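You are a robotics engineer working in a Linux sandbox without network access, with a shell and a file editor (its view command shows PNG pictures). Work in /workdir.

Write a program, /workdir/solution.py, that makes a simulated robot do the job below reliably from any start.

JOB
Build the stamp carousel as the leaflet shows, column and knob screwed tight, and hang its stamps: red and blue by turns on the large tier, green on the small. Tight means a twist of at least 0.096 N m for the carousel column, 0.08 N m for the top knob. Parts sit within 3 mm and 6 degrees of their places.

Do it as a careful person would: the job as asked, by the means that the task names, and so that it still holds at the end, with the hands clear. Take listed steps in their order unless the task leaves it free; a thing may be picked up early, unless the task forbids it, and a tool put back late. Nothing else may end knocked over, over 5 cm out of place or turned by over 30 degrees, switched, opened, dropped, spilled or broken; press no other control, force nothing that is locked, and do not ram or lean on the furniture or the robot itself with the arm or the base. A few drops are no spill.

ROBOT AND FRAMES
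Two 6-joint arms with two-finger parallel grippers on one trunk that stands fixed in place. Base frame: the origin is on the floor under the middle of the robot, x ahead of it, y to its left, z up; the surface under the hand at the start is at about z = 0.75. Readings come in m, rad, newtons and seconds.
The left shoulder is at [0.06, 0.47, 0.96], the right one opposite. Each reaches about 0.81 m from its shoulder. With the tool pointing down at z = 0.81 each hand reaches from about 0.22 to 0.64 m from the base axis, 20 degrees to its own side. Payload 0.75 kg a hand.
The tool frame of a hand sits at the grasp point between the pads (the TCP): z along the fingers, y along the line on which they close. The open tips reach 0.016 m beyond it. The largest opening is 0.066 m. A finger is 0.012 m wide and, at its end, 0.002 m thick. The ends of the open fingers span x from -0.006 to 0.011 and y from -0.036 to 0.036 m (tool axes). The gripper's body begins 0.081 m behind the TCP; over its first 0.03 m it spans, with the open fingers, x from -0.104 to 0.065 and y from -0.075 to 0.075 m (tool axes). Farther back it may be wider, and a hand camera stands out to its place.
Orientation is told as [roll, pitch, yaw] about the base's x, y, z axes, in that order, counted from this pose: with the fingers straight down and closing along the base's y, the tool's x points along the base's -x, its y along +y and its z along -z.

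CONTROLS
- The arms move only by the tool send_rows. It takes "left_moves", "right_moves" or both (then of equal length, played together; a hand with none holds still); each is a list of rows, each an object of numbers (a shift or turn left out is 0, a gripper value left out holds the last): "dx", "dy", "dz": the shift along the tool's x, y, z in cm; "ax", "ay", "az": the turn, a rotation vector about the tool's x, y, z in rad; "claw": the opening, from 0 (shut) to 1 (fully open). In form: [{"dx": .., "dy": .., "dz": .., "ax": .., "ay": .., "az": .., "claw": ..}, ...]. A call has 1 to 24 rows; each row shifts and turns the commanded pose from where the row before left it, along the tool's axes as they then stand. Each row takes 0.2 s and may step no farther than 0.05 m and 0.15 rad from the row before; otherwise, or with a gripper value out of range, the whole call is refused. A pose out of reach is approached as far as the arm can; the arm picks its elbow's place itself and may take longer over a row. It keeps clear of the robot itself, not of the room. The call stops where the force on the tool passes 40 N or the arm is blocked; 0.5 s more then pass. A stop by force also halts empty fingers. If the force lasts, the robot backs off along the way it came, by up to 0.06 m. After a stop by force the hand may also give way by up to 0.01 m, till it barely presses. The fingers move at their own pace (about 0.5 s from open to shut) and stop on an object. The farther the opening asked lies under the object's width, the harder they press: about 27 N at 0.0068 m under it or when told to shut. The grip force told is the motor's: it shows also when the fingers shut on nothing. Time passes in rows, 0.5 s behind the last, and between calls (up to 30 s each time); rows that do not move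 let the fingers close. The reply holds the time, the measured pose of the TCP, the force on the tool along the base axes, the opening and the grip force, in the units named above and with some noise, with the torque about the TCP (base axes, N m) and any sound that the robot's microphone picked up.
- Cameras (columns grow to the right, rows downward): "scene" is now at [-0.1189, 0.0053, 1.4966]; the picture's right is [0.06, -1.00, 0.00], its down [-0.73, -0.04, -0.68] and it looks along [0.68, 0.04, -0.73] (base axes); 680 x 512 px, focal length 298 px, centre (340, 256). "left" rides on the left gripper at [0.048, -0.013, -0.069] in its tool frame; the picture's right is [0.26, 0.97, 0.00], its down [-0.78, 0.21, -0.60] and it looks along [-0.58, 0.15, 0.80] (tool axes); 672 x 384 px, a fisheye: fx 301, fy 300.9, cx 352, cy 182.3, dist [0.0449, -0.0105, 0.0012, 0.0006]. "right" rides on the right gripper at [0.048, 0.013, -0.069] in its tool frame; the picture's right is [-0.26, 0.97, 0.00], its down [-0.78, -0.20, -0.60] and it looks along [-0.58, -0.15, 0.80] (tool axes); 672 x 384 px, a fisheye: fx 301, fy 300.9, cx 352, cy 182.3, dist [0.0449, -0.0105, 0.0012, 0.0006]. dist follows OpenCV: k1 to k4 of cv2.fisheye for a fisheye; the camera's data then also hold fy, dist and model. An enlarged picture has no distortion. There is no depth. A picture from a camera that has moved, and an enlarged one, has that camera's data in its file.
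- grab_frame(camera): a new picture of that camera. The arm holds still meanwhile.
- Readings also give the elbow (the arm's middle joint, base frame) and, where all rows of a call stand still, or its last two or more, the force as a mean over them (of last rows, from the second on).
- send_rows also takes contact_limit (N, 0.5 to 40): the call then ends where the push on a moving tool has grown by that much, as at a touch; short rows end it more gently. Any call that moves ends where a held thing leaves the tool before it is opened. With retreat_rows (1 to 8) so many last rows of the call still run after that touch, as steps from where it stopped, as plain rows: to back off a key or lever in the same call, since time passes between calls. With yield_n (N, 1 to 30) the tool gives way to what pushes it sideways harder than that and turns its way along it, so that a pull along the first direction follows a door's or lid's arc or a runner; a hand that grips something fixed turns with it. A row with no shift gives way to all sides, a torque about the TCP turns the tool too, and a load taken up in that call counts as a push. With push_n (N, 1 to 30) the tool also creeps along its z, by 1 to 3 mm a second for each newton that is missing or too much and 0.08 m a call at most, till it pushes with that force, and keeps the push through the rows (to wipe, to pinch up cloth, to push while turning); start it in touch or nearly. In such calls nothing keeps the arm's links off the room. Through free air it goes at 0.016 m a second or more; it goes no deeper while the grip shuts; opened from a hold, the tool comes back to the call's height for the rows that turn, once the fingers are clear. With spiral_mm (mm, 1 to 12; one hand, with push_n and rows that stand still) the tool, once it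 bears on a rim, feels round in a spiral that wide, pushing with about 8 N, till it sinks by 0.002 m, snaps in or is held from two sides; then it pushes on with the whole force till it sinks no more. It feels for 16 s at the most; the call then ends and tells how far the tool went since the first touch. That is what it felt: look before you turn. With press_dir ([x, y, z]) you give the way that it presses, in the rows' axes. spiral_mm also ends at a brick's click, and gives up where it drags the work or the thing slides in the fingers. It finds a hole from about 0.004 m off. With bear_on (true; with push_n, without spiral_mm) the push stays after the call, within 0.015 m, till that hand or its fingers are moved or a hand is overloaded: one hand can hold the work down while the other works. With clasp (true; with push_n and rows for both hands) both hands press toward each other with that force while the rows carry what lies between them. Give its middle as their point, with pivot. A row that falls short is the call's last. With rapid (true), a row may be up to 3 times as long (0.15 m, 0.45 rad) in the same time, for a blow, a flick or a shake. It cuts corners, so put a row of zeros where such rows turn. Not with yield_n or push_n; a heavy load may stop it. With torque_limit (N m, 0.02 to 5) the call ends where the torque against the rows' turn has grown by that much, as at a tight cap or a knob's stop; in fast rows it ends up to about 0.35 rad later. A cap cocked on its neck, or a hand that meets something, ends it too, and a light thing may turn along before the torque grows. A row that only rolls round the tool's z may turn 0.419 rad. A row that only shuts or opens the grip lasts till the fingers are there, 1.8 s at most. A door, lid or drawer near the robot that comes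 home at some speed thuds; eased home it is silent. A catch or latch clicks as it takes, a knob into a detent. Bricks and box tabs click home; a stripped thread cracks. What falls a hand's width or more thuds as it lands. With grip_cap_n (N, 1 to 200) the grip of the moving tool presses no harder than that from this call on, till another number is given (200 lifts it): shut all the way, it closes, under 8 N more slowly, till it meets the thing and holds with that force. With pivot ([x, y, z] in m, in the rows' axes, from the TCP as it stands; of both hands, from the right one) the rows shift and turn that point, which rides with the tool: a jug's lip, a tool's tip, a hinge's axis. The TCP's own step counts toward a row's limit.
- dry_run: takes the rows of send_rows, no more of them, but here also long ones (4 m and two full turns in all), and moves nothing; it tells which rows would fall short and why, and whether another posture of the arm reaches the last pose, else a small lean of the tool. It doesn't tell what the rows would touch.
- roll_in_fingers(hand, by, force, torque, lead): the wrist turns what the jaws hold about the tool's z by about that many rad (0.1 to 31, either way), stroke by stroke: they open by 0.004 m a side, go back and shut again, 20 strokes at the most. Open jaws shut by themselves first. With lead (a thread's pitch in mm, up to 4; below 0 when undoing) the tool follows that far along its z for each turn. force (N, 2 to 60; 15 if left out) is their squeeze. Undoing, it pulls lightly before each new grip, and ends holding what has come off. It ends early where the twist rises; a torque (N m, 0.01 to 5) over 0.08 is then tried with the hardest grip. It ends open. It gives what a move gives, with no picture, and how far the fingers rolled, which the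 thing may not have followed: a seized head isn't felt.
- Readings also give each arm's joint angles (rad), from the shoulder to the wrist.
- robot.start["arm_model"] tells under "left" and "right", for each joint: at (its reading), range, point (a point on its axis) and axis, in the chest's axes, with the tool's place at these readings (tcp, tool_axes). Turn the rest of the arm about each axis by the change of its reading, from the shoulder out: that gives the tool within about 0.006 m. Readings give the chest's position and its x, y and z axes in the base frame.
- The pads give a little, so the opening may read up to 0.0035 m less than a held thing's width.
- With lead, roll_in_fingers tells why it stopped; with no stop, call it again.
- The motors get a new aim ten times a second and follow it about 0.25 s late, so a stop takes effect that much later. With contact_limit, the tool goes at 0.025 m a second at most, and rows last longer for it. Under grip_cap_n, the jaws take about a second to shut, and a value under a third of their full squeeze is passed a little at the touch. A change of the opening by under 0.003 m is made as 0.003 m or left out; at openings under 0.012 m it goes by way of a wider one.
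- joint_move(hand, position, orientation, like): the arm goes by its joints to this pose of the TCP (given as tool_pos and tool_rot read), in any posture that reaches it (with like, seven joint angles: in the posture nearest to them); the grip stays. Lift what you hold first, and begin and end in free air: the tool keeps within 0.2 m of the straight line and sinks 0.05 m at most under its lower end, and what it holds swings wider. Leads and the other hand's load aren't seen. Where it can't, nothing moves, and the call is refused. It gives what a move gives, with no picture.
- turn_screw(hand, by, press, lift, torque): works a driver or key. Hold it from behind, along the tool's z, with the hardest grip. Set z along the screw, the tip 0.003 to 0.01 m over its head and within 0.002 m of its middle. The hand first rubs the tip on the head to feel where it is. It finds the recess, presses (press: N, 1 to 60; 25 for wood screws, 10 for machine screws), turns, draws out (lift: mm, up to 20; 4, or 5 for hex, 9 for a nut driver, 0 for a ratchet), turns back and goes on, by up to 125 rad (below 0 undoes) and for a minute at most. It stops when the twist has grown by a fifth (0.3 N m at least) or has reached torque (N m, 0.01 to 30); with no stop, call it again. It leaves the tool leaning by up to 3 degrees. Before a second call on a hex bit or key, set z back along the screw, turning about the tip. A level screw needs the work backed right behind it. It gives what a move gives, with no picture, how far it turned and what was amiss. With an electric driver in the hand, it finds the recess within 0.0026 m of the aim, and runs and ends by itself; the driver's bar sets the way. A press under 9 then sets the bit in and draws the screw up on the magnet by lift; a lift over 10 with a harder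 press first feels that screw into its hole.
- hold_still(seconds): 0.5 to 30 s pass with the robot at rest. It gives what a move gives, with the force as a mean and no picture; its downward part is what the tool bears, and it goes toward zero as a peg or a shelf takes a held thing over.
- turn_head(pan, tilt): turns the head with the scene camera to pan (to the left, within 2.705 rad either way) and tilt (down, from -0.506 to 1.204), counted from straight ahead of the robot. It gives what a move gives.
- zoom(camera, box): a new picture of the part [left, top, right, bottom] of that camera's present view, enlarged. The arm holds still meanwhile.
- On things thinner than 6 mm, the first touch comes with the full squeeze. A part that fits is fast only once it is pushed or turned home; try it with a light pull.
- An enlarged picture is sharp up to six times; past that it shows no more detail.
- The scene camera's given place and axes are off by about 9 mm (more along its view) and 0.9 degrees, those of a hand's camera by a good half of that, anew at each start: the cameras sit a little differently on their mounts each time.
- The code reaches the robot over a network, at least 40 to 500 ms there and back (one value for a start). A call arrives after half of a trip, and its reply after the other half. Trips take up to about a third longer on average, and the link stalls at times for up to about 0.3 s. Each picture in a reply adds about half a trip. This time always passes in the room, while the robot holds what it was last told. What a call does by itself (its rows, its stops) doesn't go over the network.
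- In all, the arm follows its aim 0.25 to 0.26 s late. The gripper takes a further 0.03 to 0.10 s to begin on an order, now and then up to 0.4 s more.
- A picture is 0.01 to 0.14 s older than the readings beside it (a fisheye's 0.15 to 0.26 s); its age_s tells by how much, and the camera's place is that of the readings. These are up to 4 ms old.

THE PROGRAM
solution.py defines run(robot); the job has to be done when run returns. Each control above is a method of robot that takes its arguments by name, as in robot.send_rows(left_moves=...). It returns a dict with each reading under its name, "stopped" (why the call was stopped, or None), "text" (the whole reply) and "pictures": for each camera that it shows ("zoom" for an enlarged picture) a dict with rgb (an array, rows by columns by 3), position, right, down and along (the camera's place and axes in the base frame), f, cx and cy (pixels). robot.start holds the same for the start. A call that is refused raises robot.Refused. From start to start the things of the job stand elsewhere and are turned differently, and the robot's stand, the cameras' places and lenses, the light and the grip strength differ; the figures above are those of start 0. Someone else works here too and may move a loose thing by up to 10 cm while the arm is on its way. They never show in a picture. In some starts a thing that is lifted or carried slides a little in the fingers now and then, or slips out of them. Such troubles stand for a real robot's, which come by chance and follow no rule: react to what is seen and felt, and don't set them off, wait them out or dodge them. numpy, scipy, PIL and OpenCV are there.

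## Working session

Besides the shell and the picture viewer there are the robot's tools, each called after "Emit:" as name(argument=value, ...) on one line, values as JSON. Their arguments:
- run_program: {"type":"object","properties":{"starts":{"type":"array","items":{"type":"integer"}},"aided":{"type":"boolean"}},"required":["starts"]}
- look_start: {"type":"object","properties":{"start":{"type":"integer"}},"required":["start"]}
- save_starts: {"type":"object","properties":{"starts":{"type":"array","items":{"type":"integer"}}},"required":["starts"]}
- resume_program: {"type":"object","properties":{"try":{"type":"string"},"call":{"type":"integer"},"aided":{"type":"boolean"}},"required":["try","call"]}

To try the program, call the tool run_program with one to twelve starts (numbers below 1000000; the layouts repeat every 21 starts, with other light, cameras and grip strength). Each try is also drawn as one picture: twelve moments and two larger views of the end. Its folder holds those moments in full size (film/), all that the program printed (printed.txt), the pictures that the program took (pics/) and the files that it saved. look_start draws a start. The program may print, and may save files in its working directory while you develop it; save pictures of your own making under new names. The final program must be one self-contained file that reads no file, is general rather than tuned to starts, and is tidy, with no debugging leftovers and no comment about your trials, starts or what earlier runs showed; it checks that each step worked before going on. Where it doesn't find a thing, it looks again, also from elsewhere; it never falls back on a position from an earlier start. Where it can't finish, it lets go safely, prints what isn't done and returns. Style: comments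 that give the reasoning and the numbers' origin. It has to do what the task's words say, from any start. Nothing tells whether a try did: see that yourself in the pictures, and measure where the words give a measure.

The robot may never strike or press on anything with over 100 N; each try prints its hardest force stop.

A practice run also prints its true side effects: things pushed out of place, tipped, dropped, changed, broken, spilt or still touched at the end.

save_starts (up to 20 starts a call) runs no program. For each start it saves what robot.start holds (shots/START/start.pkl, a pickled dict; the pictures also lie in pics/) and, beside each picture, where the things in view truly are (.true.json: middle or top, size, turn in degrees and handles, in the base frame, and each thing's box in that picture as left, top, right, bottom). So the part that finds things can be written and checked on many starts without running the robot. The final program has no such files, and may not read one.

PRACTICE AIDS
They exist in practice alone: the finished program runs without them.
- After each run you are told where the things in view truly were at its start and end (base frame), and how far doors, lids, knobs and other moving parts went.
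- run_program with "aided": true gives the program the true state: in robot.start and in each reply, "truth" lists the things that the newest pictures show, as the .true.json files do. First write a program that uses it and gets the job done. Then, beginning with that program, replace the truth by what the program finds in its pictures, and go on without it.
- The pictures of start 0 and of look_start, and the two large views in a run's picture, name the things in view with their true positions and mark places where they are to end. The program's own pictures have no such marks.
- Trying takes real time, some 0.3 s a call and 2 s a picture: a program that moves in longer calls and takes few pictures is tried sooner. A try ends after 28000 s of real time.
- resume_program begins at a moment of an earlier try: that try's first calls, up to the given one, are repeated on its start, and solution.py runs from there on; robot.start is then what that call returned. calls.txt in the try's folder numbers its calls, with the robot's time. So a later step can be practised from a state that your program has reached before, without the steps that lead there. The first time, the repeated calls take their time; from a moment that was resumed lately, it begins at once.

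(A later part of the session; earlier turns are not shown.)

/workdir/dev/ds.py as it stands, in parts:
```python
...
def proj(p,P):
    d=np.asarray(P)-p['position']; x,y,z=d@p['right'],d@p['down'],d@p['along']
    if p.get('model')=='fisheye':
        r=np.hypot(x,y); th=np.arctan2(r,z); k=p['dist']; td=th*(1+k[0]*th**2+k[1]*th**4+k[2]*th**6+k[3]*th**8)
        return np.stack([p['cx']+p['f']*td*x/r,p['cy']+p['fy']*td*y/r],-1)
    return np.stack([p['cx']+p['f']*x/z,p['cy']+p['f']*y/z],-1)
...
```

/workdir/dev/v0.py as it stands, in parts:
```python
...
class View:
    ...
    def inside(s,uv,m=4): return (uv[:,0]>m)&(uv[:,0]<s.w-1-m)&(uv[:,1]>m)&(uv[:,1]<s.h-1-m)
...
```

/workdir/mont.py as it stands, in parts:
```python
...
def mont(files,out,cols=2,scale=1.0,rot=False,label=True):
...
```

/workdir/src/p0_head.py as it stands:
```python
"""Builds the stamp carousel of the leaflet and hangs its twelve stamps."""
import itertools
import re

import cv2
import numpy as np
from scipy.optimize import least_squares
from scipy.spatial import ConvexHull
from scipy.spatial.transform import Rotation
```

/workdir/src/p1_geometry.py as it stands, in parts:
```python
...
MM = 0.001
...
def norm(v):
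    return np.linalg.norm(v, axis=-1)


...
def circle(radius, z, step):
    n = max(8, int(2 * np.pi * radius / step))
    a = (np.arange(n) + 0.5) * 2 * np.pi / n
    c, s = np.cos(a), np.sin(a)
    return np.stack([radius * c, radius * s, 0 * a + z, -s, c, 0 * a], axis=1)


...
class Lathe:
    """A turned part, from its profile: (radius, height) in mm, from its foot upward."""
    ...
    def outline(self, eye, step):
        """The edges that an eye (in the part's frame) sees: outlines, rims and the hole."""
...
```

```bash
cd /workdir; cat > dev/m_parts2.py <<'EOF'
import sys; sys.path.insert(0,'dev'); sys.path.insert(0,'.')
from ds import *; from v0 import View,fit,draw,rv; from mont import mont; import v0
exec(open('src/p0_head.py').read()+open('src/p1_geometry.py').read())
np.set_printoptions(precision=2,suppress=True,linewidth=220)
HV,ZV,SV=pickle.load(open('/tmp/views0.pkl','rb'))
def fit_lathe(prof,x0,sig,views,bore=lambda x:0,smooth=(),Ls=(4,3,2,2),minpx=8,free=0.3):
    """x[:2] = place; per-view small shifts absorb camera errors"""
    x=np.array(x0,float); n=len(x); V=[]
    for v in views:
        c=np.r_[x[:2],np.array(prof(x))[:,1].mean()]*MM; uv=v.proj(c[None]); d=norm(c-v.t)
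        if v.inside(uv,-30)[0] and (c-v.t)@v.R[:,2]>0 and v.f*0.01/d>minpx: V.append(v)
    x=np.r_[x,np.zeros(3*len(V))]; sig=np.r_[sig,[free]*3*len(V)]
    for L in Ls:
        S=Lathe(prof(x),bore(x),smooth); p0=S.profile; OL=[]
        for i,v in enumerate(V):
            c=(np.r_[x[:2],0]+x[n+3*i:n+3*i+3])*MM; E=S.outline(v.t-c,max(3*norm(c-v.t)/v.f,0.0006)); r=np.hypot(E[:,0],E[:,1])
            seg=np.diff(p0,axis=0); rz=np.c_[r,E[:,2]]; s=np.clip(((rz[:,None]-p0[:-1])*seg).sum(-1)/(seg**2).sum(-1),0,1); d=norm(rz[:,None]-p0[:-1]-s[...,None]*seg); k=d.argmin(1); isb=d.min(1)>1e-5
            ok=np.ones(len(E),bool)
            if hasattr(v,'mask'): uv=v.proj(E[:,:3]+c).round().astype(int); ok=v.mask[uv[:,1].clip(0,v.h-1),uv[:,0].clip(0,v.w-1)]==0
            OL.append((E,r,k,s[np.arange(len(k)),k],isb,ok))
        def f(y):
            p=np.array(prof(y))*MM; out=[]
            for i,(v,(E,r,k,s,isb,ok)) in enumerate(zip(V,OL)):
                rz=p[k]+s[:,None]*(p[k+1]-p[k]); rz[isb]=[bore(y)*MM,p[-1,1]]
                P=np.c_[E[:,:2]*(rz[:,0]/r)[:,None],rz[:,1]]+(np.r_[y[:2],0]+y[n+3*i:n+3*i+3])*MM; out.append((v,(P-v.t)@v.R,E[:,3:]@v.R,ok))
            return out
        x,inf=fit(f,x,sig,Ls=(L,),g0=0.02)
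    print(len(V),round(inf['frac'],2),x[:n],'\n   sd',np.sqrt(np.diag(inf['cov']))[:n]); return f(x)
def crop(t,size=450,pad=12):
    v,Q,_,ok=t; uv=v.pc(Q); c=(uv.min(0)+uv.max(0))/2; w=(uv.max(0)-uv.min(0)).max()+2*pad; s=size/w
    M=np.array([[s,0,size/2-s*c[0]],[0,s,size/2-s*c[1]]]); im=cv2.warpAffine((255*(v.rgb[:,:,::-1]/255.)**0.7).astype(np.uint8),M,(size,size),flags=cv2.INTER_CUBIC)
    for p in uv[ok]@M[:,:2].T+M[:,2]: cv2.circle(im,(int(round(p[0])),int(round(p[1]))),1,(255,0,255),-1)
    return im
def big(F,k=1): return [crop(t) for t in sorted(F,key=lambda t:-t[0].f/np.linalg.norm(t[1].mean(0)))[:k]]
if __name__=='__main__':
    ims=[]; A=HV+ZV+SV
    print('base'); ims+=big(fit_lathe(lambda x:[(x[2],1),(x[2],x[3]),(x[4],x[5]),(x[6],x[7]),(x[8],x[9]),(x[10],x[11]),(x[12],x[11]),(x[12],x[13]),(x[14],x[15])],[0,0,62.5,6,48,13,18,20,16,21,15,26,4,33,3,34.5],[1]*2+[2]*14,A),3)
    print('column'); ims+=big(fit_lathe(lambda x:[(12,0),(12,30),(x[2],30),(x[2],x[3]),(x[4],x[3]+.5),(x[4],x[5]),(x[6],x[7])],[114.6,314.4,4,140,3,148,2,149.5],[1,1,.5,2,.5,2,1,2],A),2)
    print('sleeve'); ims+=big(fit_lathe(lambda x:[(x[2],0),(x[2],x[3])],[110,250,8,50,4.4],[1,1,.5,1,.5],A,bore=lambda x:x[4]))
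    print('bush'); ims+=big(fit_lathe(lambda x:[(x[2],0),(x[2],x[3])],[-111,39,10,10,4.5],[1,1,.5,1,.5],A,bore=lambda x:x[4]))
    print('hub'); ims+=big(fit_lathe(lambda x:[(x[2],3),(x[2],x[3]),(x[5],x[6])],[-29,250,12,18,4.5,11,19],[1,1,.5,1,.5,1,1],A,bore=lambda x:x[4]))
    print('knob'); ims+=big(fit_lathe(lambda x:[(x[2],0),(x[2],x[3]),(x[4],x[3]),(x[4],x[5]),(x[6],x[7])],[110,-112,7,7,13,18,11.5,20],[2,2,2,2,1,2,1,2],A,Ls=(6,4,3,2,2)),1)
    print('stamp'); ims+=big(fit_lathe(lambda x:[(x[2],0),(x[2],x[3]),(x[4],x[3]),(x[4],x[5]),(x[6],x[5]),(x[6],x[7]),(x[8],x[9]),(x[8],x[10]),(x[11],x[10]),(x[11],x[12]),(x[13],x[14]),(x[15],x[16]),(x[17],65.5)],[-69,-145,12,2.5,13,13,7,14,4.5,18,45,11,57,9.5,61.5,6.5,64.3,2],[1,1]+[1.5]*16,A,smooth=(6,9,10,11,12)),3)
    mont(ims,'/tmp/a.png',4,0.8)
EOF
time python3 dev/m_parts2.py
```

```text
base
51 0.6 [-0.04  0.08 62.95  7.32 45.97 15.97 17.67 20.05 16.33 20.69 15.   25.79  3.81 32.2   2.86 34.21] 
   sd [0.06 0.05 0.03 0.07 0.03 0.07 0.04 0.09 0.04 0.09 0.02 0.07 0.03 0.09 0.05 0.08]
column
18 0.66 [112.95 314.24   4.04 140.02   2.78 147.62   1.24 149.28] 
   sd [0.18 0.13 0.01 0.15 0.05 0.15 0.23 0.15]
sleeve
25 0.9 [110.58 250.37   8.04  49.49   3.74] 
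   sd [0.11 0.09 0.02 0.08 0.07]
bush
20 0.96 [-110.7    39.14    9.62   10.13    4.24] 
   sd [0.11 0.1  0.04 0.18 0.07]
hub
21 0.82 [-28.93 250.3   12.14  17.81   4.35  11.13  18.88] 
   sd [0.09 0.1  0.02 0.13 0.02 0.02 0.12]
knob
42 0.8 [ 112.15 -111.66    7.77    8.92   14.52   19.04   12.98   21.88] 
   sd [0.12 0.08 0.13 0.15 0.05 0.17 0.05 0.11]
stamp
30 0.92 [ -69.1  -144.25   11.8     1.37   12.59   13.34    7.09   14.54    4.16   19.38   47.88   10.62   59.2     9.88   61.15    6.84   65.09    2.  ] 
   sd [0.08 0.08 0.13 0.21 0.04 0.17 0.06 0.21 0.05 1.35 0.16 0.04 0.31 0.32 0.59 0.4  0.37 1.5 ]
real	0m9.162s
user	0m12.459s
sys	0m0.373s
```

View /tmp/a.png

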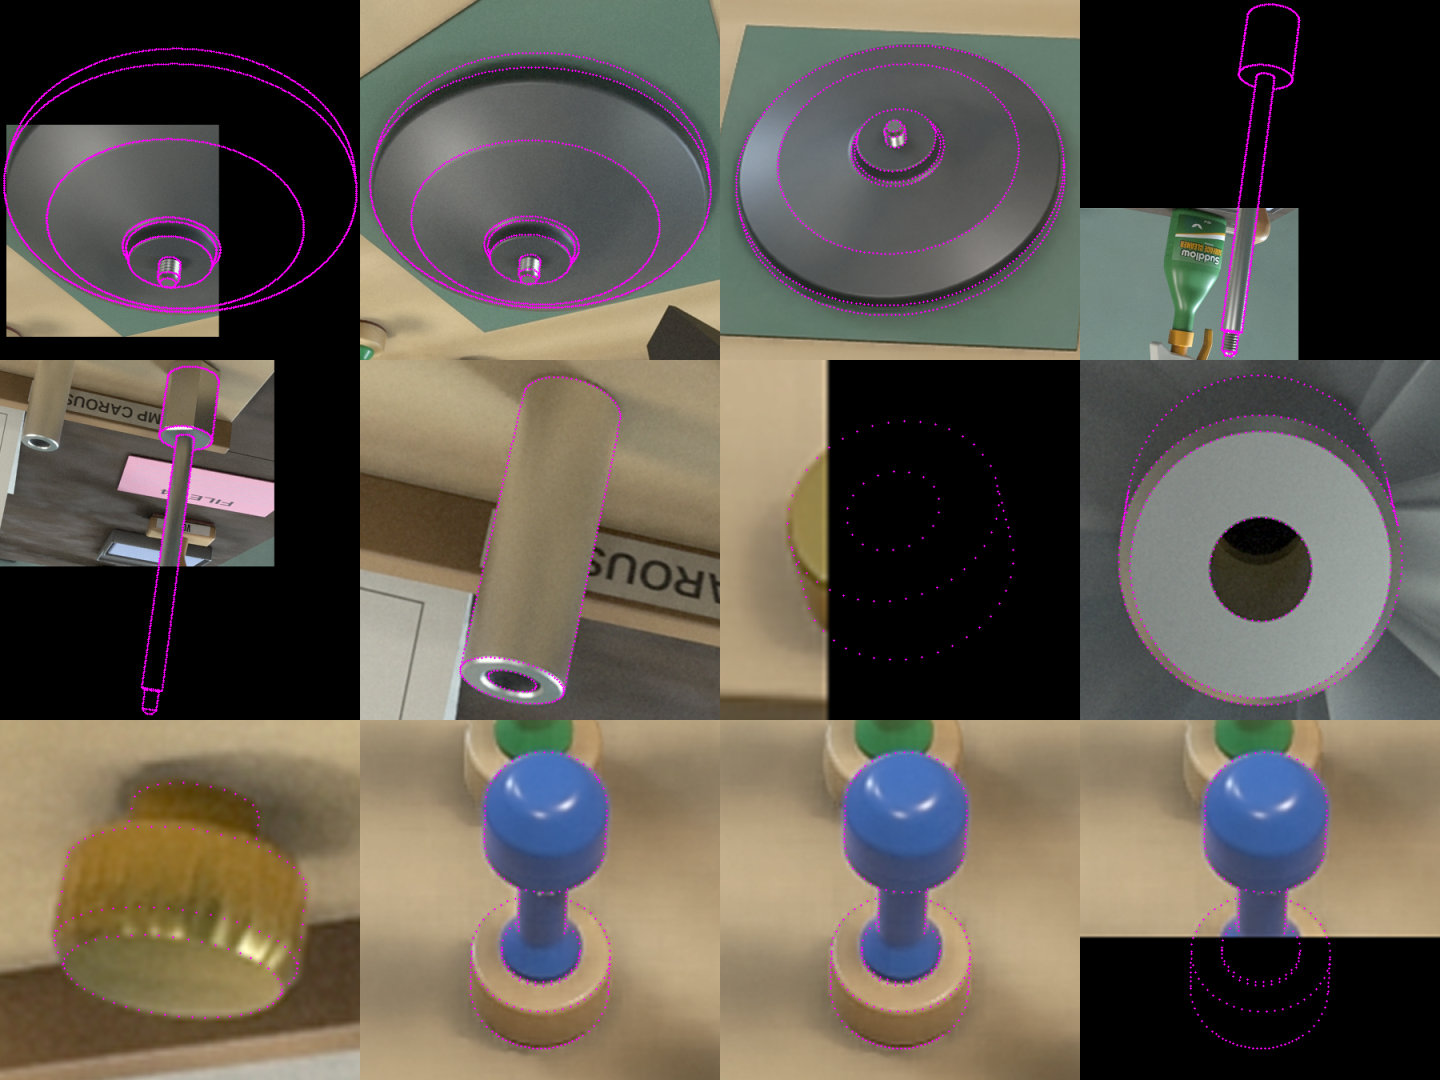

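```bash
cd /workdir && ls && ls src dev runs && cat src/p0_head.py src/p1_geometry.py
```

```text
dev
mont.py
pics
runs
shots
show_truth.py
solution.py
src
start0
dev:
ds.py
kin0.py
m_board.py
m_board2.py
m_board3.py
m_finger.py
m_kin.py
m_kin2.py
m_parts.py
m_parts2.py
v0.py
x1.py
x2.py
x3.py
x_base.py

runs:
002_start1
003_start0
004_start0
005_start0
005_start12
005_start14
005_start16
005_start19
005_start2
005_start3
005_start5
005_start7
005_start9
006_start0
006_start13

src:
p0_head.py
p1_geometry.py
"""Builds the stamp carousel of the leaflet and hangs its twelve stamps."""
import itertools
import re

import cv2
import numpy as np
from scipy.optimize import least_squares
from scipy.spatial import ConvexHull
from scipy.spatial.transform import Rotation


# --------------------------------------------------------------------------------------
# Geometry. A pose is a 4 x 4 matrix. The world frame is the board's: origin on its top in
# the middle of the mat, x away from the robot, z up. Lengths are in metres.
# --------------------------------------------------------------------------------------
MM = 0.001
EX, EY, EZ = np.eye(3)
TOOL_DOWN = np.diag([-1.0, 1.0, -1.0])      # the tool's axes at roll = pitch = yaw = 0


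def norm(v):
    return np.linalg.norm(v, axis=-1)


def unit(v):
    return v / (norm(v)[..., None] + 1e-12)


def wrap(angle, period=2 * np.pi):
    return (angle + period / 2) % period - period / 2


def turn(rotvec):
    return Rotation.from_rotvec(rotvec).as_matrix()


def rotvec(R):
    return Rotation.from_matrix(R).as_rotvec()


def pose(R=None, t=(0, 0, 0)):
    T = np.eye(4)
    if R is not None:
        T[:3, :3] = R
    T[:3, 3] = t
    return T


def inv(T):
    return pose(T[:3, :3].T, -T[:3, :3].T @ T[:3, 3])


def apply(T, points):
    return points @ T[:3, :3].T + T[:3, 3]


def shifted(T, by):
    return pose(T[:3, :3], T[:3, 3] + by)


def moved(T, twist, about=None):
    """T turned by twist[3:] about a point (its own origin by default), shifted by twist[:3]."""
    about = T[:3, 3] if about is None else about
    R = turn(twist[3:])
    return pose(R @ T[:3, :3], R @ (T[:3, 3] - about) + about + twist[:3])


def twist_between(A, B):
    return np.r_[B[:3, 3] - A[:3, 3], rotvec(B[:3, :3] @ A[:3, :3].T)]


def blend(A, B, share):
    return moved(A, share * twist_between(A, B))


def heading(angle):
    return np.array([np.cos(angle), np.sin(angle), 0.0])


def bearing(v):
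    return np.arctan2(v[1], v[0])


def tool_axes(yaw, lean):
    """Fingers down, then leant so that they point toward yaw. They close level, and with
    lean > 0 the hand camera is on the underside."""
    return turn(yaw * EZ) @ turn(-lean * EY) @ TOOL_DOWN


def swing(a, b):
    """The shortest rotation vector that takes the unit vector a to b."""
    axis = np.cross(a, b)
    return unit(axis) * np.arctan2(norm(axis), a @ b)


def spread(shifts=(), turns=()):
    """The freedoms of a fit: one column for each, as long as its standard deviation."""
    columns = [np.r_[s, 0, 0, 0] for s in shifts] + [np.r_[0, 0, 0, t] for t in turns]
    return np.array(columns, float).T


def line(a, b, step):
    """Points on a straight edge and their directions, as rows of six numbers."""
    a, b = np.array(a, float), np.array(b, float)
    n = max(1, int(round(norm(b - a) / step)))
    share = (np.arange(n) + 0.5)[:, None] / n
    return np.hstack([a + share * (b - a), np.tile(unit(b - a), (n, 1))])


def circle(radius, z, step):
    n = max(8, int(2 * np.pi * radius / step))
    a = (np.arange(n) + 0.5) * 2 * np.pi / n
    c, s = np.cos(a), np.sin(a)
    return np.stack([radius * c, radius * s, 0 * a + z, -s, c, 0 * a], axis=1)


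def carry(T, edges):
    """Rows of points and directions in another frame."""
    return np.hstack([apply(T, edges[:, :3]), edges[:, 3:6] @ T[:3, :3].T])


class Rods:
    """A solid as a union of cylinders, for what it hides and for keeping clear of it."""

    def __init__(self, rows):
        rows = np.array(rows, float).reshape(-1, 7)         # one end, the other end, radius
        self.rows = rows
        self.start, self.radius = rows[:, :3], rows[:, 6]
        self.length = norm(rows[:, 3:6] - self.start)
        self.axis = unit(rows[:, 3:6] - self.start)

    @staticmethod
    def join(solids):
        return Rods(np.vstack([np.zeros((0, 7))] + [s.rows for s in solids]))

    def at(self, T):
        return Rods(np.c_[apply(T, self.start), apply(T, self.rows[:, 3:6]), self.radius])

    def _split(self, points):
        offset = points[..., None, :] - self.start
        along = (offset * self.axis).sum(-1)
        return along, offset - along[..., None] * self.axis

    def distance(self, points):
        """From each point to the nearest cylinder; below zero inside."""
        if not len(self.rows):
            return np.ones(points.shape[:-1])
        along = points @ self.axis.T - (self.start * self.axis).sum(1)
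        square = ((points ** 2).sum(-1)[..., None] - 2 * points @ self.start.T
                  + (self.start ** 2).sum(1))
        side = np.sqrt(np.maximum(square - along ** 2, 0)) - self.radius
        end = np.abs(along - self.length / 2) - self.length / 2
        outside = np.hypot(np.maximum(side, 0), np.maximum(end, 0))
        return (outside + np.minimum(np.maximum(side, end), 0)).min(-1)

    def hides(self, points, eye, margin):
        """Whether the line from each point to the eye meets a cylinder grown by margin."""
        z, across = self._split(points)
        eye_z, eye_across = self._split(eye)
        dz, step = eye_z - z + 1e-12, eye_across - across
        a, b = (-margin - z) / dz, (self.length + margin - z) / dz
        first, last = np.maximum(np.minimum(a, b), 0), np.minimum(np.maximum(a, b), 1)
        nearest = np.clip(-(across * step).sum(-1) / ((step ** 2).sum(-1) + 1e-12), first, last)
        miss = norm(across + nearest[..., None] * step)
        return ((first < last) & (miss < self.radius + margin)).any(-1)


class Lathe:
    """A turned part, from its profile: (radius, height) in mm, from its foot upward."""

    def __init__(self, profile, bore=0.0, smooth=()):
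        self.profile = np.array(profile, float) * MM
        self.bore = bore * MM                   # the radius of a hole that goes through
        self.smooth = set(smooth)               # corners that show only as an outline
        self.radius, self.height = self.profile.max(0)
        slabs = [(0, 0, z0, 0, 0, z1, min(r0, r1), max(r0, r1))
                 for (r0, z0), (r1, z1) in zip(self.profile, self.profile[1:]) if z1 > z0]
        slabs = np.array(slabs)
        self.core = Rods(slabs[:, :7])
        self.solid = Rods(slabs[:, [0, 1, 2, 3, 4, 5, 7]])

    def outline(self, eye, step):
        """The edges that an eye (in the part's frame) sees: outlines, rims and the hole."""
        corners = np.vstack([[0, self.profile[0, 1]], self.profile, [0, self.height]])
        normals = unit(np.diff(corners, axis=0)[:, ::-1] * [1, -1])
        out, side = np.hypot(eye[0], eye[1]) + 1e-9, bearing(eye)
        edges = []
        for i, (r, z) in enumerate(self.profile):
            rim = circle(r, z, step)
            ahead = rim[:, :2] @ eye[:2] / r - r
            lower, upper = (n[0] * ahead + n[1] * (eye[2] - z) > 0 for n in normals[i:i + 2])
            edges.append(rim[lower ^ upper if i in self.smooth else lower | upper])
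        for (r0, z0), (r1, z1), (nr, nz) in zip(self.profile, self.profile[1:], normals[1:]):
            cos = (r0 + nz * (z0 - eye[2]) / nr) / out if nr > 0.05 else 2
            if abs(cos) < 1 and np.hypot(r1 - r0, z1 - z0) > step / 2:
                for way in (heading(side + np.arccos(cos)), heading(side - np.arccos(cos))):
                    edges.append(line(r0 * way + z0 * EZ, r1 * way + z1 * EZ, step))
        if self.bore and not 0 < eye[2] < self.height:
            edges.append(circle(self.bore, self.height * (eye[2] > 0), step))
        edges = np.vstack(edges)
        return edges[~self.core.hides(edges[:, :3], eye, -0.1 * MM)]
```

```bash
cd /workdir && cat dev/x_base.py dev/kin0.py dev/ds.py dev/v0.py mont.py show_truth.py
```

```text
import numpy as np, json, pickle, time
from scipy.spatial.transform import Rotation as Rot
R0=np.diag([-1.,1,-1])
def rot_of(rpy): return Rot.from_euler('xyz',rpy).as_matrix()@R0
def Rz(a): return Rot.from_rotvec([0,0,a]).as_matrix()
def Ry(a): return Rot.from_rotvec([0,a,0]).as_matrix()
def aim(yaw,tilt): return Rz(yaw)@Ry(-tilt)@R0
def rows_to(p0,Ra,p1,Rb,claw=None,step=0.04):
    rv=Rot.from_matrix(Ra.T@Rb).as_rotvec()
    n=int(max(1,np.ceil(np.linalg.norm(p1-p0)/step),np.ceil(np.linalg.norm(rv)/0.13)))
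    rows=[];R=Ra
    for i in range(n):
        d=R.T@(p1-p0)/n*100
        r=dict(dx=d[0],dy=d[1],dz=d[2],ax=rv[0]/n,ay=rv[1]/n,az=rv[2]/n)
        if claw is not None: r['claw']=claw
        rows.append({k:float(v) for k,v in r.items()}); R=R@Rot.from_rotvec(rv/n).as_matrix()
    return rows
class X:
    def __init__(s,robot):
        s.r=robot; s.s=robot.start; s.log=[]; s.pics=[]
        s.cmd={h:(np.array(s.s[h+'_tool_pos']),rot_of(s.s[h+'_tool_rot'])) for h in('left','right')}
        s.model=robot.start.get('arm_model')
    def note(s,tag,r):
        s.s=r; s.log.append(dict(tag=tag,cmd=dict(s.cmd),**{k:v for k,v in r.items() if k!='pictures'}))
        if r['stopped']: print('STOP',tag,r['stopped'])
    def go(s,h,p,R,claw=None,step=0.04,tag='',**kw):
        p=np.array(p,float); rows=rows_to(*s.cmd[h],p,R,claw,step); s.cmd[h]=(p,R)
        for i in range(0,len(rows),24):
            s.note(tag,s.r.send_rows(**{h+'_moves':rows[i:i+24]},**kw))
    def pic(s,cam,box=None,tag=''):
        r=s.r.grab_frame(camera=cam) if box is None else s.r.zoom(camera=cam,box=[float(b) for b in box])
        p=dict(list(r['pictures'].values())[0]); p.update(cam=cam,tag=tag,state=s.log[-1] if s.log else None,truth=r.get('truth'),box=box)
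        s.pics.append(p); return p
    def look(s,cam,P,zoom=4,tag=''):
        if cam=='scene':
            c=s.r.start['pictures']['scene']; d=np.array(P)-c['position']; u=c['cx']+c['f']*(d@c['right'])/(d@c['along']); v=c['cy']+c['f']*(d@c['down'])/(d@c['along'])
            w,hh=340/zoom,256/zoom
        else:
            c=s.r.start['pictures'][cam]; R=rot_of(s.r.start[cam+'_tool_rot']); t=np.array(s.r.start[cam+'_tool_pos'])
            d=R@rot_of(s.s[cam+'_tool_rot']).T@(np.array(P)-s.s[cam+'_tool_pos'])+t-c['position']
            x,y,z=d@c['right'],d@c['down'],d@c['along']; th=np.arctan2(np.hypot(x,y),z); k=c['dist']; td=th*(1+k[0]*th**2+k[1]*th**4+k[2]*th**6+k[3]*th**8)
            u=c['cx']+c['f']*td*x/np.hypot(x,y); v=c['cy']+c['fy']*td*y/np.hypot(x,y); w=hh=336/zoom
            u=np.clip(u,w,672-w); v=np.clip(v,min(hh,192),384-min(hh,192))
        return s.pic(cam,[u-w,v-hh,u+w,v+hh],tag)
    def save(s):
        pickle.dump(dict(log=s.log,pics=[{k:v for k,v in p.items() if k!='rgb'} for p in s.pics],start={k:v for k,v in s.r.start.items() if k!='pictures'}),open('log.pkl','wb'))
import numpy as np
from scipy.spatial.transform import Rotation as Rot
R0=np.diag([-1.,1,-1])
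def rot_of(rpy): return Rot.from_euler('xyz',rpy).as_matrix()@R0
def rv(v): return Rot.from_rotvec(v).as_matrix()
class Kin:
    def __init__(s,m,chest=(0,0,0.96)):
        J=[0,1,3,4,5,6]
        s.at=np.array(m['at'])[J]; s.pt=np.array(m['point'])[J]+chest; s.ax=np.array(m['axis'])[J]; s.ax/=np.linalg.norm(s.ax,axis=1)[:,None]
        s.tcp=np.array(m['tcp'])+chest; s.R=Rot.from_matrix(np.array(m['tool_axes']).T).as_matrix()
    def fk(s,q,full=False):
        R=np.eye(3); t=np.zeros(3); P=[];A=[];Rs=[]
        for i in range(6):
            P.append(R@s.pt[i]+t); A.append(R@s.ax[i]); Q=rv(s.ax[i]*(q[i]-s.at[i])); t=t+R@(s.pt[i]-Q@s.pt[i]); R=R@Q; Rs.append(R)
        p=R@s.tcp+t
        if full: return p,R@s.R,np.array(P),np.array(A),Rs
        return p,R@s.R
    def ik(s,p,R,q):
        q=np.array(q,float)
        for _ in range(20):
            pp,RR,P,A,_=s.fk(q,True); J=np.vstack([np.cross(A,pp-P).T,A.T]); e=np.r_[p-pp,Rot.from_matrix(R@RR.T).as_rotvec()]
            q+=np.linalg.solve(J.T@J+1e-8*np.eye(6),J.T@e)
            if np.abs(e).max()<1e-8: break
        return q
import json,pickle,glob,cv2,numpy as np,os
def load_run(d):
    L=pickle.load(open(d+'/log.pkl','rb'))
    fs=sorted([f for f in glob.glob(d+'/pics/*.png') if not os.path.basename(f).startswith('000_')],key=lambda f:int(os.path.basename(f).split('_')[0]))
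    assert len(fs)==len(L['pics']),(len(fs),len(L['pics']))
    for f,p in zip(fs,L['pics']): p['file']=f; p['rgb']=cv2.imread(f)[:,:,::-1].copy()
    return L
def proj(p,P):
    d=np.asarray(P)-p['position']; x,y,z=d@p['right'],d@p['down'],d@p['along']
    if p.get('model')=='fisheye':
        r=np.hypot(x,y); th=np.arctan2(r,z); k=p['dist']; td=th*(1+k[0]*th**2+k[1]*th**4+k[2]*th**6+k[3]*th**8)
        return np.stack([p['cx']+p['f']*td*x/r,p['cy']+p['fy']*td*y/r],-1)
    return np.stack([p['cx']+p['f']*x/z,p['cy']+p['f']*y/z],-1)
def ortho(pics,z=0.762,res=0.002,xr=(0.15,0.75),yr=(-0.5,0.8)):
    xs=np.arange(xr[1],xr[0],-res); ys=np.arange(yr[1],yr[0],-res)
    G=np.stack(list(np.meshgrid(xs,ys,indexing='ij'))+[np.full((len(xs),len(ys)),z)],-1)
    out=np.zeros(G.shape,np.uint8)
    for p in pics:
        uv=proj(p,G).astype(np.float32); h,w=p['rgb'].shape[:2]
        m=(uv[...,0]>0)&(uv[...,0]<w-1)&(uv[...,1]>0)&(uv[...,1]<h-1)
        out[m]=cv2.remap(p['rgb'],uv[...,0],uv[...,1],cv2.INTER_LINEAR)[m]
    return out
"""measuring tools (development)"""
import numpy as np, cv2
from scipy.spatial.transform import Rotation as Rot
def rv(v): return Rot.from_rotvec(v).as_matrix()
def unit(v): v=np.asarray(v,float); return v/np.linalg.norm(v,axis=-1,keepdims=True)
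OPP=np.array([[.33,.34,.33],[1.0,-1.0,0],[.5,.5,-1.0]],np.float32)
class View:
    def __init__(s,p,blur=0.9):
        s.p=p; s.rgb=p['rgb']; s.f=p['f']; s.fy=p.get('fy',p['f']); s.c=np.array([p['cx'],p['cy']]); s.k=p['dist'] if p.get('model')=='fisheye' else None
        s.R=Rot.from_matrix(np.array([p['right'],p['down'],p['along']]).T).as_matrix(); s.t=np.array(p['position'],float)
        s.img=cv2.GaussianBlur(np.log(s.rgb.astype(np.float32)+40)@OPP.T,(0,0),blur); s.h,s.w=s.rgb.shape[:2]
    def pc(s,Q):
        x,y,z=Q[...,0],Q[...,1],Q[...,2]
        if s.k is None: sc=1/np.maximum(z,1e-4)
        else:
            r=np.hypot(x,y)+1e-12; th=np.arctan2(r,z); t2=th*th; k=s.k; sc=th*(1+t2*(k[0]+t2*(k[1]+t2*(k[2]+t2*k[3]))))/r
        return np.stack([s.f*x*sc,s.fy*y*sc],-1)+s.c-0.5
    def proj(s,P): return s.pc((np.asarray(P)-s.t)@s.R)
    def ray(s,uv):
        m=(np.asarray(uv,float)+0.5-s.c)/[s.f,s.fy]
        if s.k is None: d=np.concatenate([m,np.ones(m.shape[:-1]+(1,))],-1)
        else:
            td=np.linalg.norm(m,axis=-1,keepdims=True); th=td.copy(); k=s.k
            for _ in range(10): t2=th*th; th=td/(1+t2*(k[0]+t2*(k[1]+t2*(k[2]+t2*k[3]))))
            d=np.concatenate([m/td*np.sin(th),np.cos(th)],-1)
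        return unit(d)@s.R.T
    def onz(s,uv,z):
        d=s.ray(uv); return s.t+d*((z-s.t[2])/d[...,2:3])
    def inside(s,uv,m=4): return (uv[:,0]>m)&(uv[:,0]<s.w-1-m)&(uv[:,1]>m)&(uv[:,1]<s.h-1-m)
    def edges(s,uv,n,L,along=1.5):
        o=np.arange(-L-1,L+1.01,0.5); t=np.stack([-n[:,1],n[:,0]],1); acc=0
        for a in(-along,0,along):
            g=(uv[:,None]+o[None,:,None]*n[:,None]+a*t[:,None]).astype(np.float32)
            acc=acc+cv2.remap(s.img,g[...,0],g[...,1],cv2.INTER_CUBIC,borderMode=cv2.BORDER_REPLICATE)
        g=np.linalg.norm(acc[:,2:]-acc[:,:-2],axis=-1)/3; o=o[1:-1]
        a,b,c=g[:,:-2],g[:,1:-1],g[:,2:]; pk=(b>a)&(b>=c)
        off=o[1:-1]+0.25*(a-c)/np.minimum(a-2*b+c,-1e-9)
        return off,np.where(pk,b,0)
def line(a,b,n=20):
    a=np.array(a,float);b=np.array(b,float); return a+np.linspace(0.03,0.97,n)[:,None]*(b-a),np.tile(unit(b-a),(n,1))
def circle(c,r,n=40,a0=0,a1=2*np.pi):
    a=np.linspace(a0,a1,n,endpoint=False); return np.array(c)+r*np.stack([np.cos(a),np.sin(a),0*a],1),np.stack([-np.sin(a),np.cos(a),0*a],1)
def cat(L): return np.concatenate([l[0] for l in L]),np.concatenate([l[1] for l in L])
def fit(fun,x0,sig,Ls=(12,6,3,2),g0=0.03,verbose=False):
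    """fun(x)-> list of (view, Q camera-frame points, T camera-frame tangents, valid)"""
    x=np.array(x0,float); sig=np.array(sig,float); x0=x.copy()
    for L in Ls:
        F=fun(x); Js=[[] for _ in F]; B=[]
        for v,Q,T,ok in F:
            uv=v.pc(Q); t=unit(v.pc(Q+1e-5*T)-uv); n=np.stack([t[:,1],-t[:,0]],1); ok=ok&v.inside(uv)&(Q[:,2]>0.01); B.append((uv,n,ok))
        for j in range(len(x)):
            d=x.copy(); d[j]+=1e-5
            for i,(v,Q,T,_) in enumerate(fun(d)): Js[i].append(((v.pc(Q)-B[i][0])*B[i][1]).sum(1)/1e-5)
        J=np.concatenate([np.array(j).T[b[2]] for j,b in zip(Js,B)])
        E=[f[0].edges(b[0][b[2]],b[1][b[2]],L) for f,b in zip(F,B) if b[2].any()]
        off=np.concatenate([e[0] for e in E]); st=np.concatenate([e[1] for e in E]); st=st**2/(st**2+g0**2)
        dx=np.zeros(len(x)); I=np.arange(len(J))
        for s in np.geomspace(L*0.7,max(L*0.2,0.5),8):
            r=off-(J@dx)[:,None]; W=st/(1+(r/s)**2)**2; k=W.argmax(1); w=W[I,k]/s**2*0.25
            H=J.T@(J*w[:,None])+np.diag(1/sig**2); dx=np.linalg.solve(H,J.T@(w*off[I,k])+(x0-x)/sig**2)
        x=x+dx; res=off[I,k]-J@dx; good=(np.abs(res)<1)&(st[I,k]>0.3)
        if verbose: print(L,len(J),good.mean(),np.std(res[good]))
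    return x,dict(n=len(J),frac=good.mean(),rms=np.std(res[good]),cov=np.linalg.inv(H))
def draw(v,Q,ok=None,im=None,col=(0,255,255),scale=1):
    if im is None: im=cv2.resize((255*(v.rgb[:,:,::-1]/255.)**0.7).astype(np.uint8),None,fx=scale,fy=scale,interpolation=cv2.INTER_CUBIC)
    uv=(v.pc(Q)+0.5)*scale-0.5
    for i,p in enumerate(uv):
        if (ok is None or ok[i]) and Q[i,2]>0.01 and abs(p).max()<5000: cv2.circle(im,(int(round(p[0])),int(round(p[1]))),1 if scale>1 else 0,col,-1)
    return im
import sys,cv2,numpy as np
def mont(files,out,cols=2,scale=1.0,rot=False,label=True):
    ims=[cv2.imread(f) if isinstance(f,str) else f for f in files]
    if rot: ims=[i[::-1,::-1].copy() for i in ims]
    if scale!=1: ims=[cv2.resize(i,None,fx=scale,fy=scale,interpolation=cv2.INTER_AREA if scale<1 else cv2.INTER_CUBIC) for i in ims]
    h=max(i.shape[0] for i in ims); w=max(i.shape[1] for i in ims)
    rows=(len(ims)+cols-1)//cols
    M=np.zeros((rows*h,cols*w,3),np.uint8)
    for k,i in enumerate(ims):
        i=i.copy()
        if label and isinstance(files[k],str): cv2.putText(i,files[k].split('/')[-1][:-4],(3,14),0,0.45,(0,255,255),1)
        M[k//cols*h:k//cols*h+i.shape[0],k%cols*w:k%cols*w+i.shape[1]]=i
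    cv2.imwrite(out,M)
if __name__=='__main__':
    import argparse
    a=argparse.ArgumentParser(); a.add_argument('out'); a.add_argument('f',nargs='+'); a.add_argument('-c',type=int,default=2); a.add_argument('-s',type=float,default=1); a.add_argument('-r',action='store_true')
    a=a.parse_args(); mont(a.f,a.out,a.c,a.s,a.r)
import json,sys,glob
for s in map(int,sys.argv[1:]):
    seen={}
    for cam in ['scene','left','right']:
        d=json.load(open(f'shots/{s}/pics/000_{cam}.true.json'))
        for k,v in d.items():
            if isinstance(v,list):
                for x in v: seen[(x['name'],tuple(x.get('centre',x.get('top',[]))))]=x
    print('--',s,len(seen))
    print('; '.join(f"{k[0].replace(' round stamp','')} {k[1][0]:.3f},{k[1][1]:.3f},{x['foot_top_z'][0]:.3f}"+(f" T{x['tilt']}" if x['tilt'] else '')+(f" y{x['yaw']:.0f}" if 'tier' in k[0] else '') for k,x in sorted(seen.items())))
```

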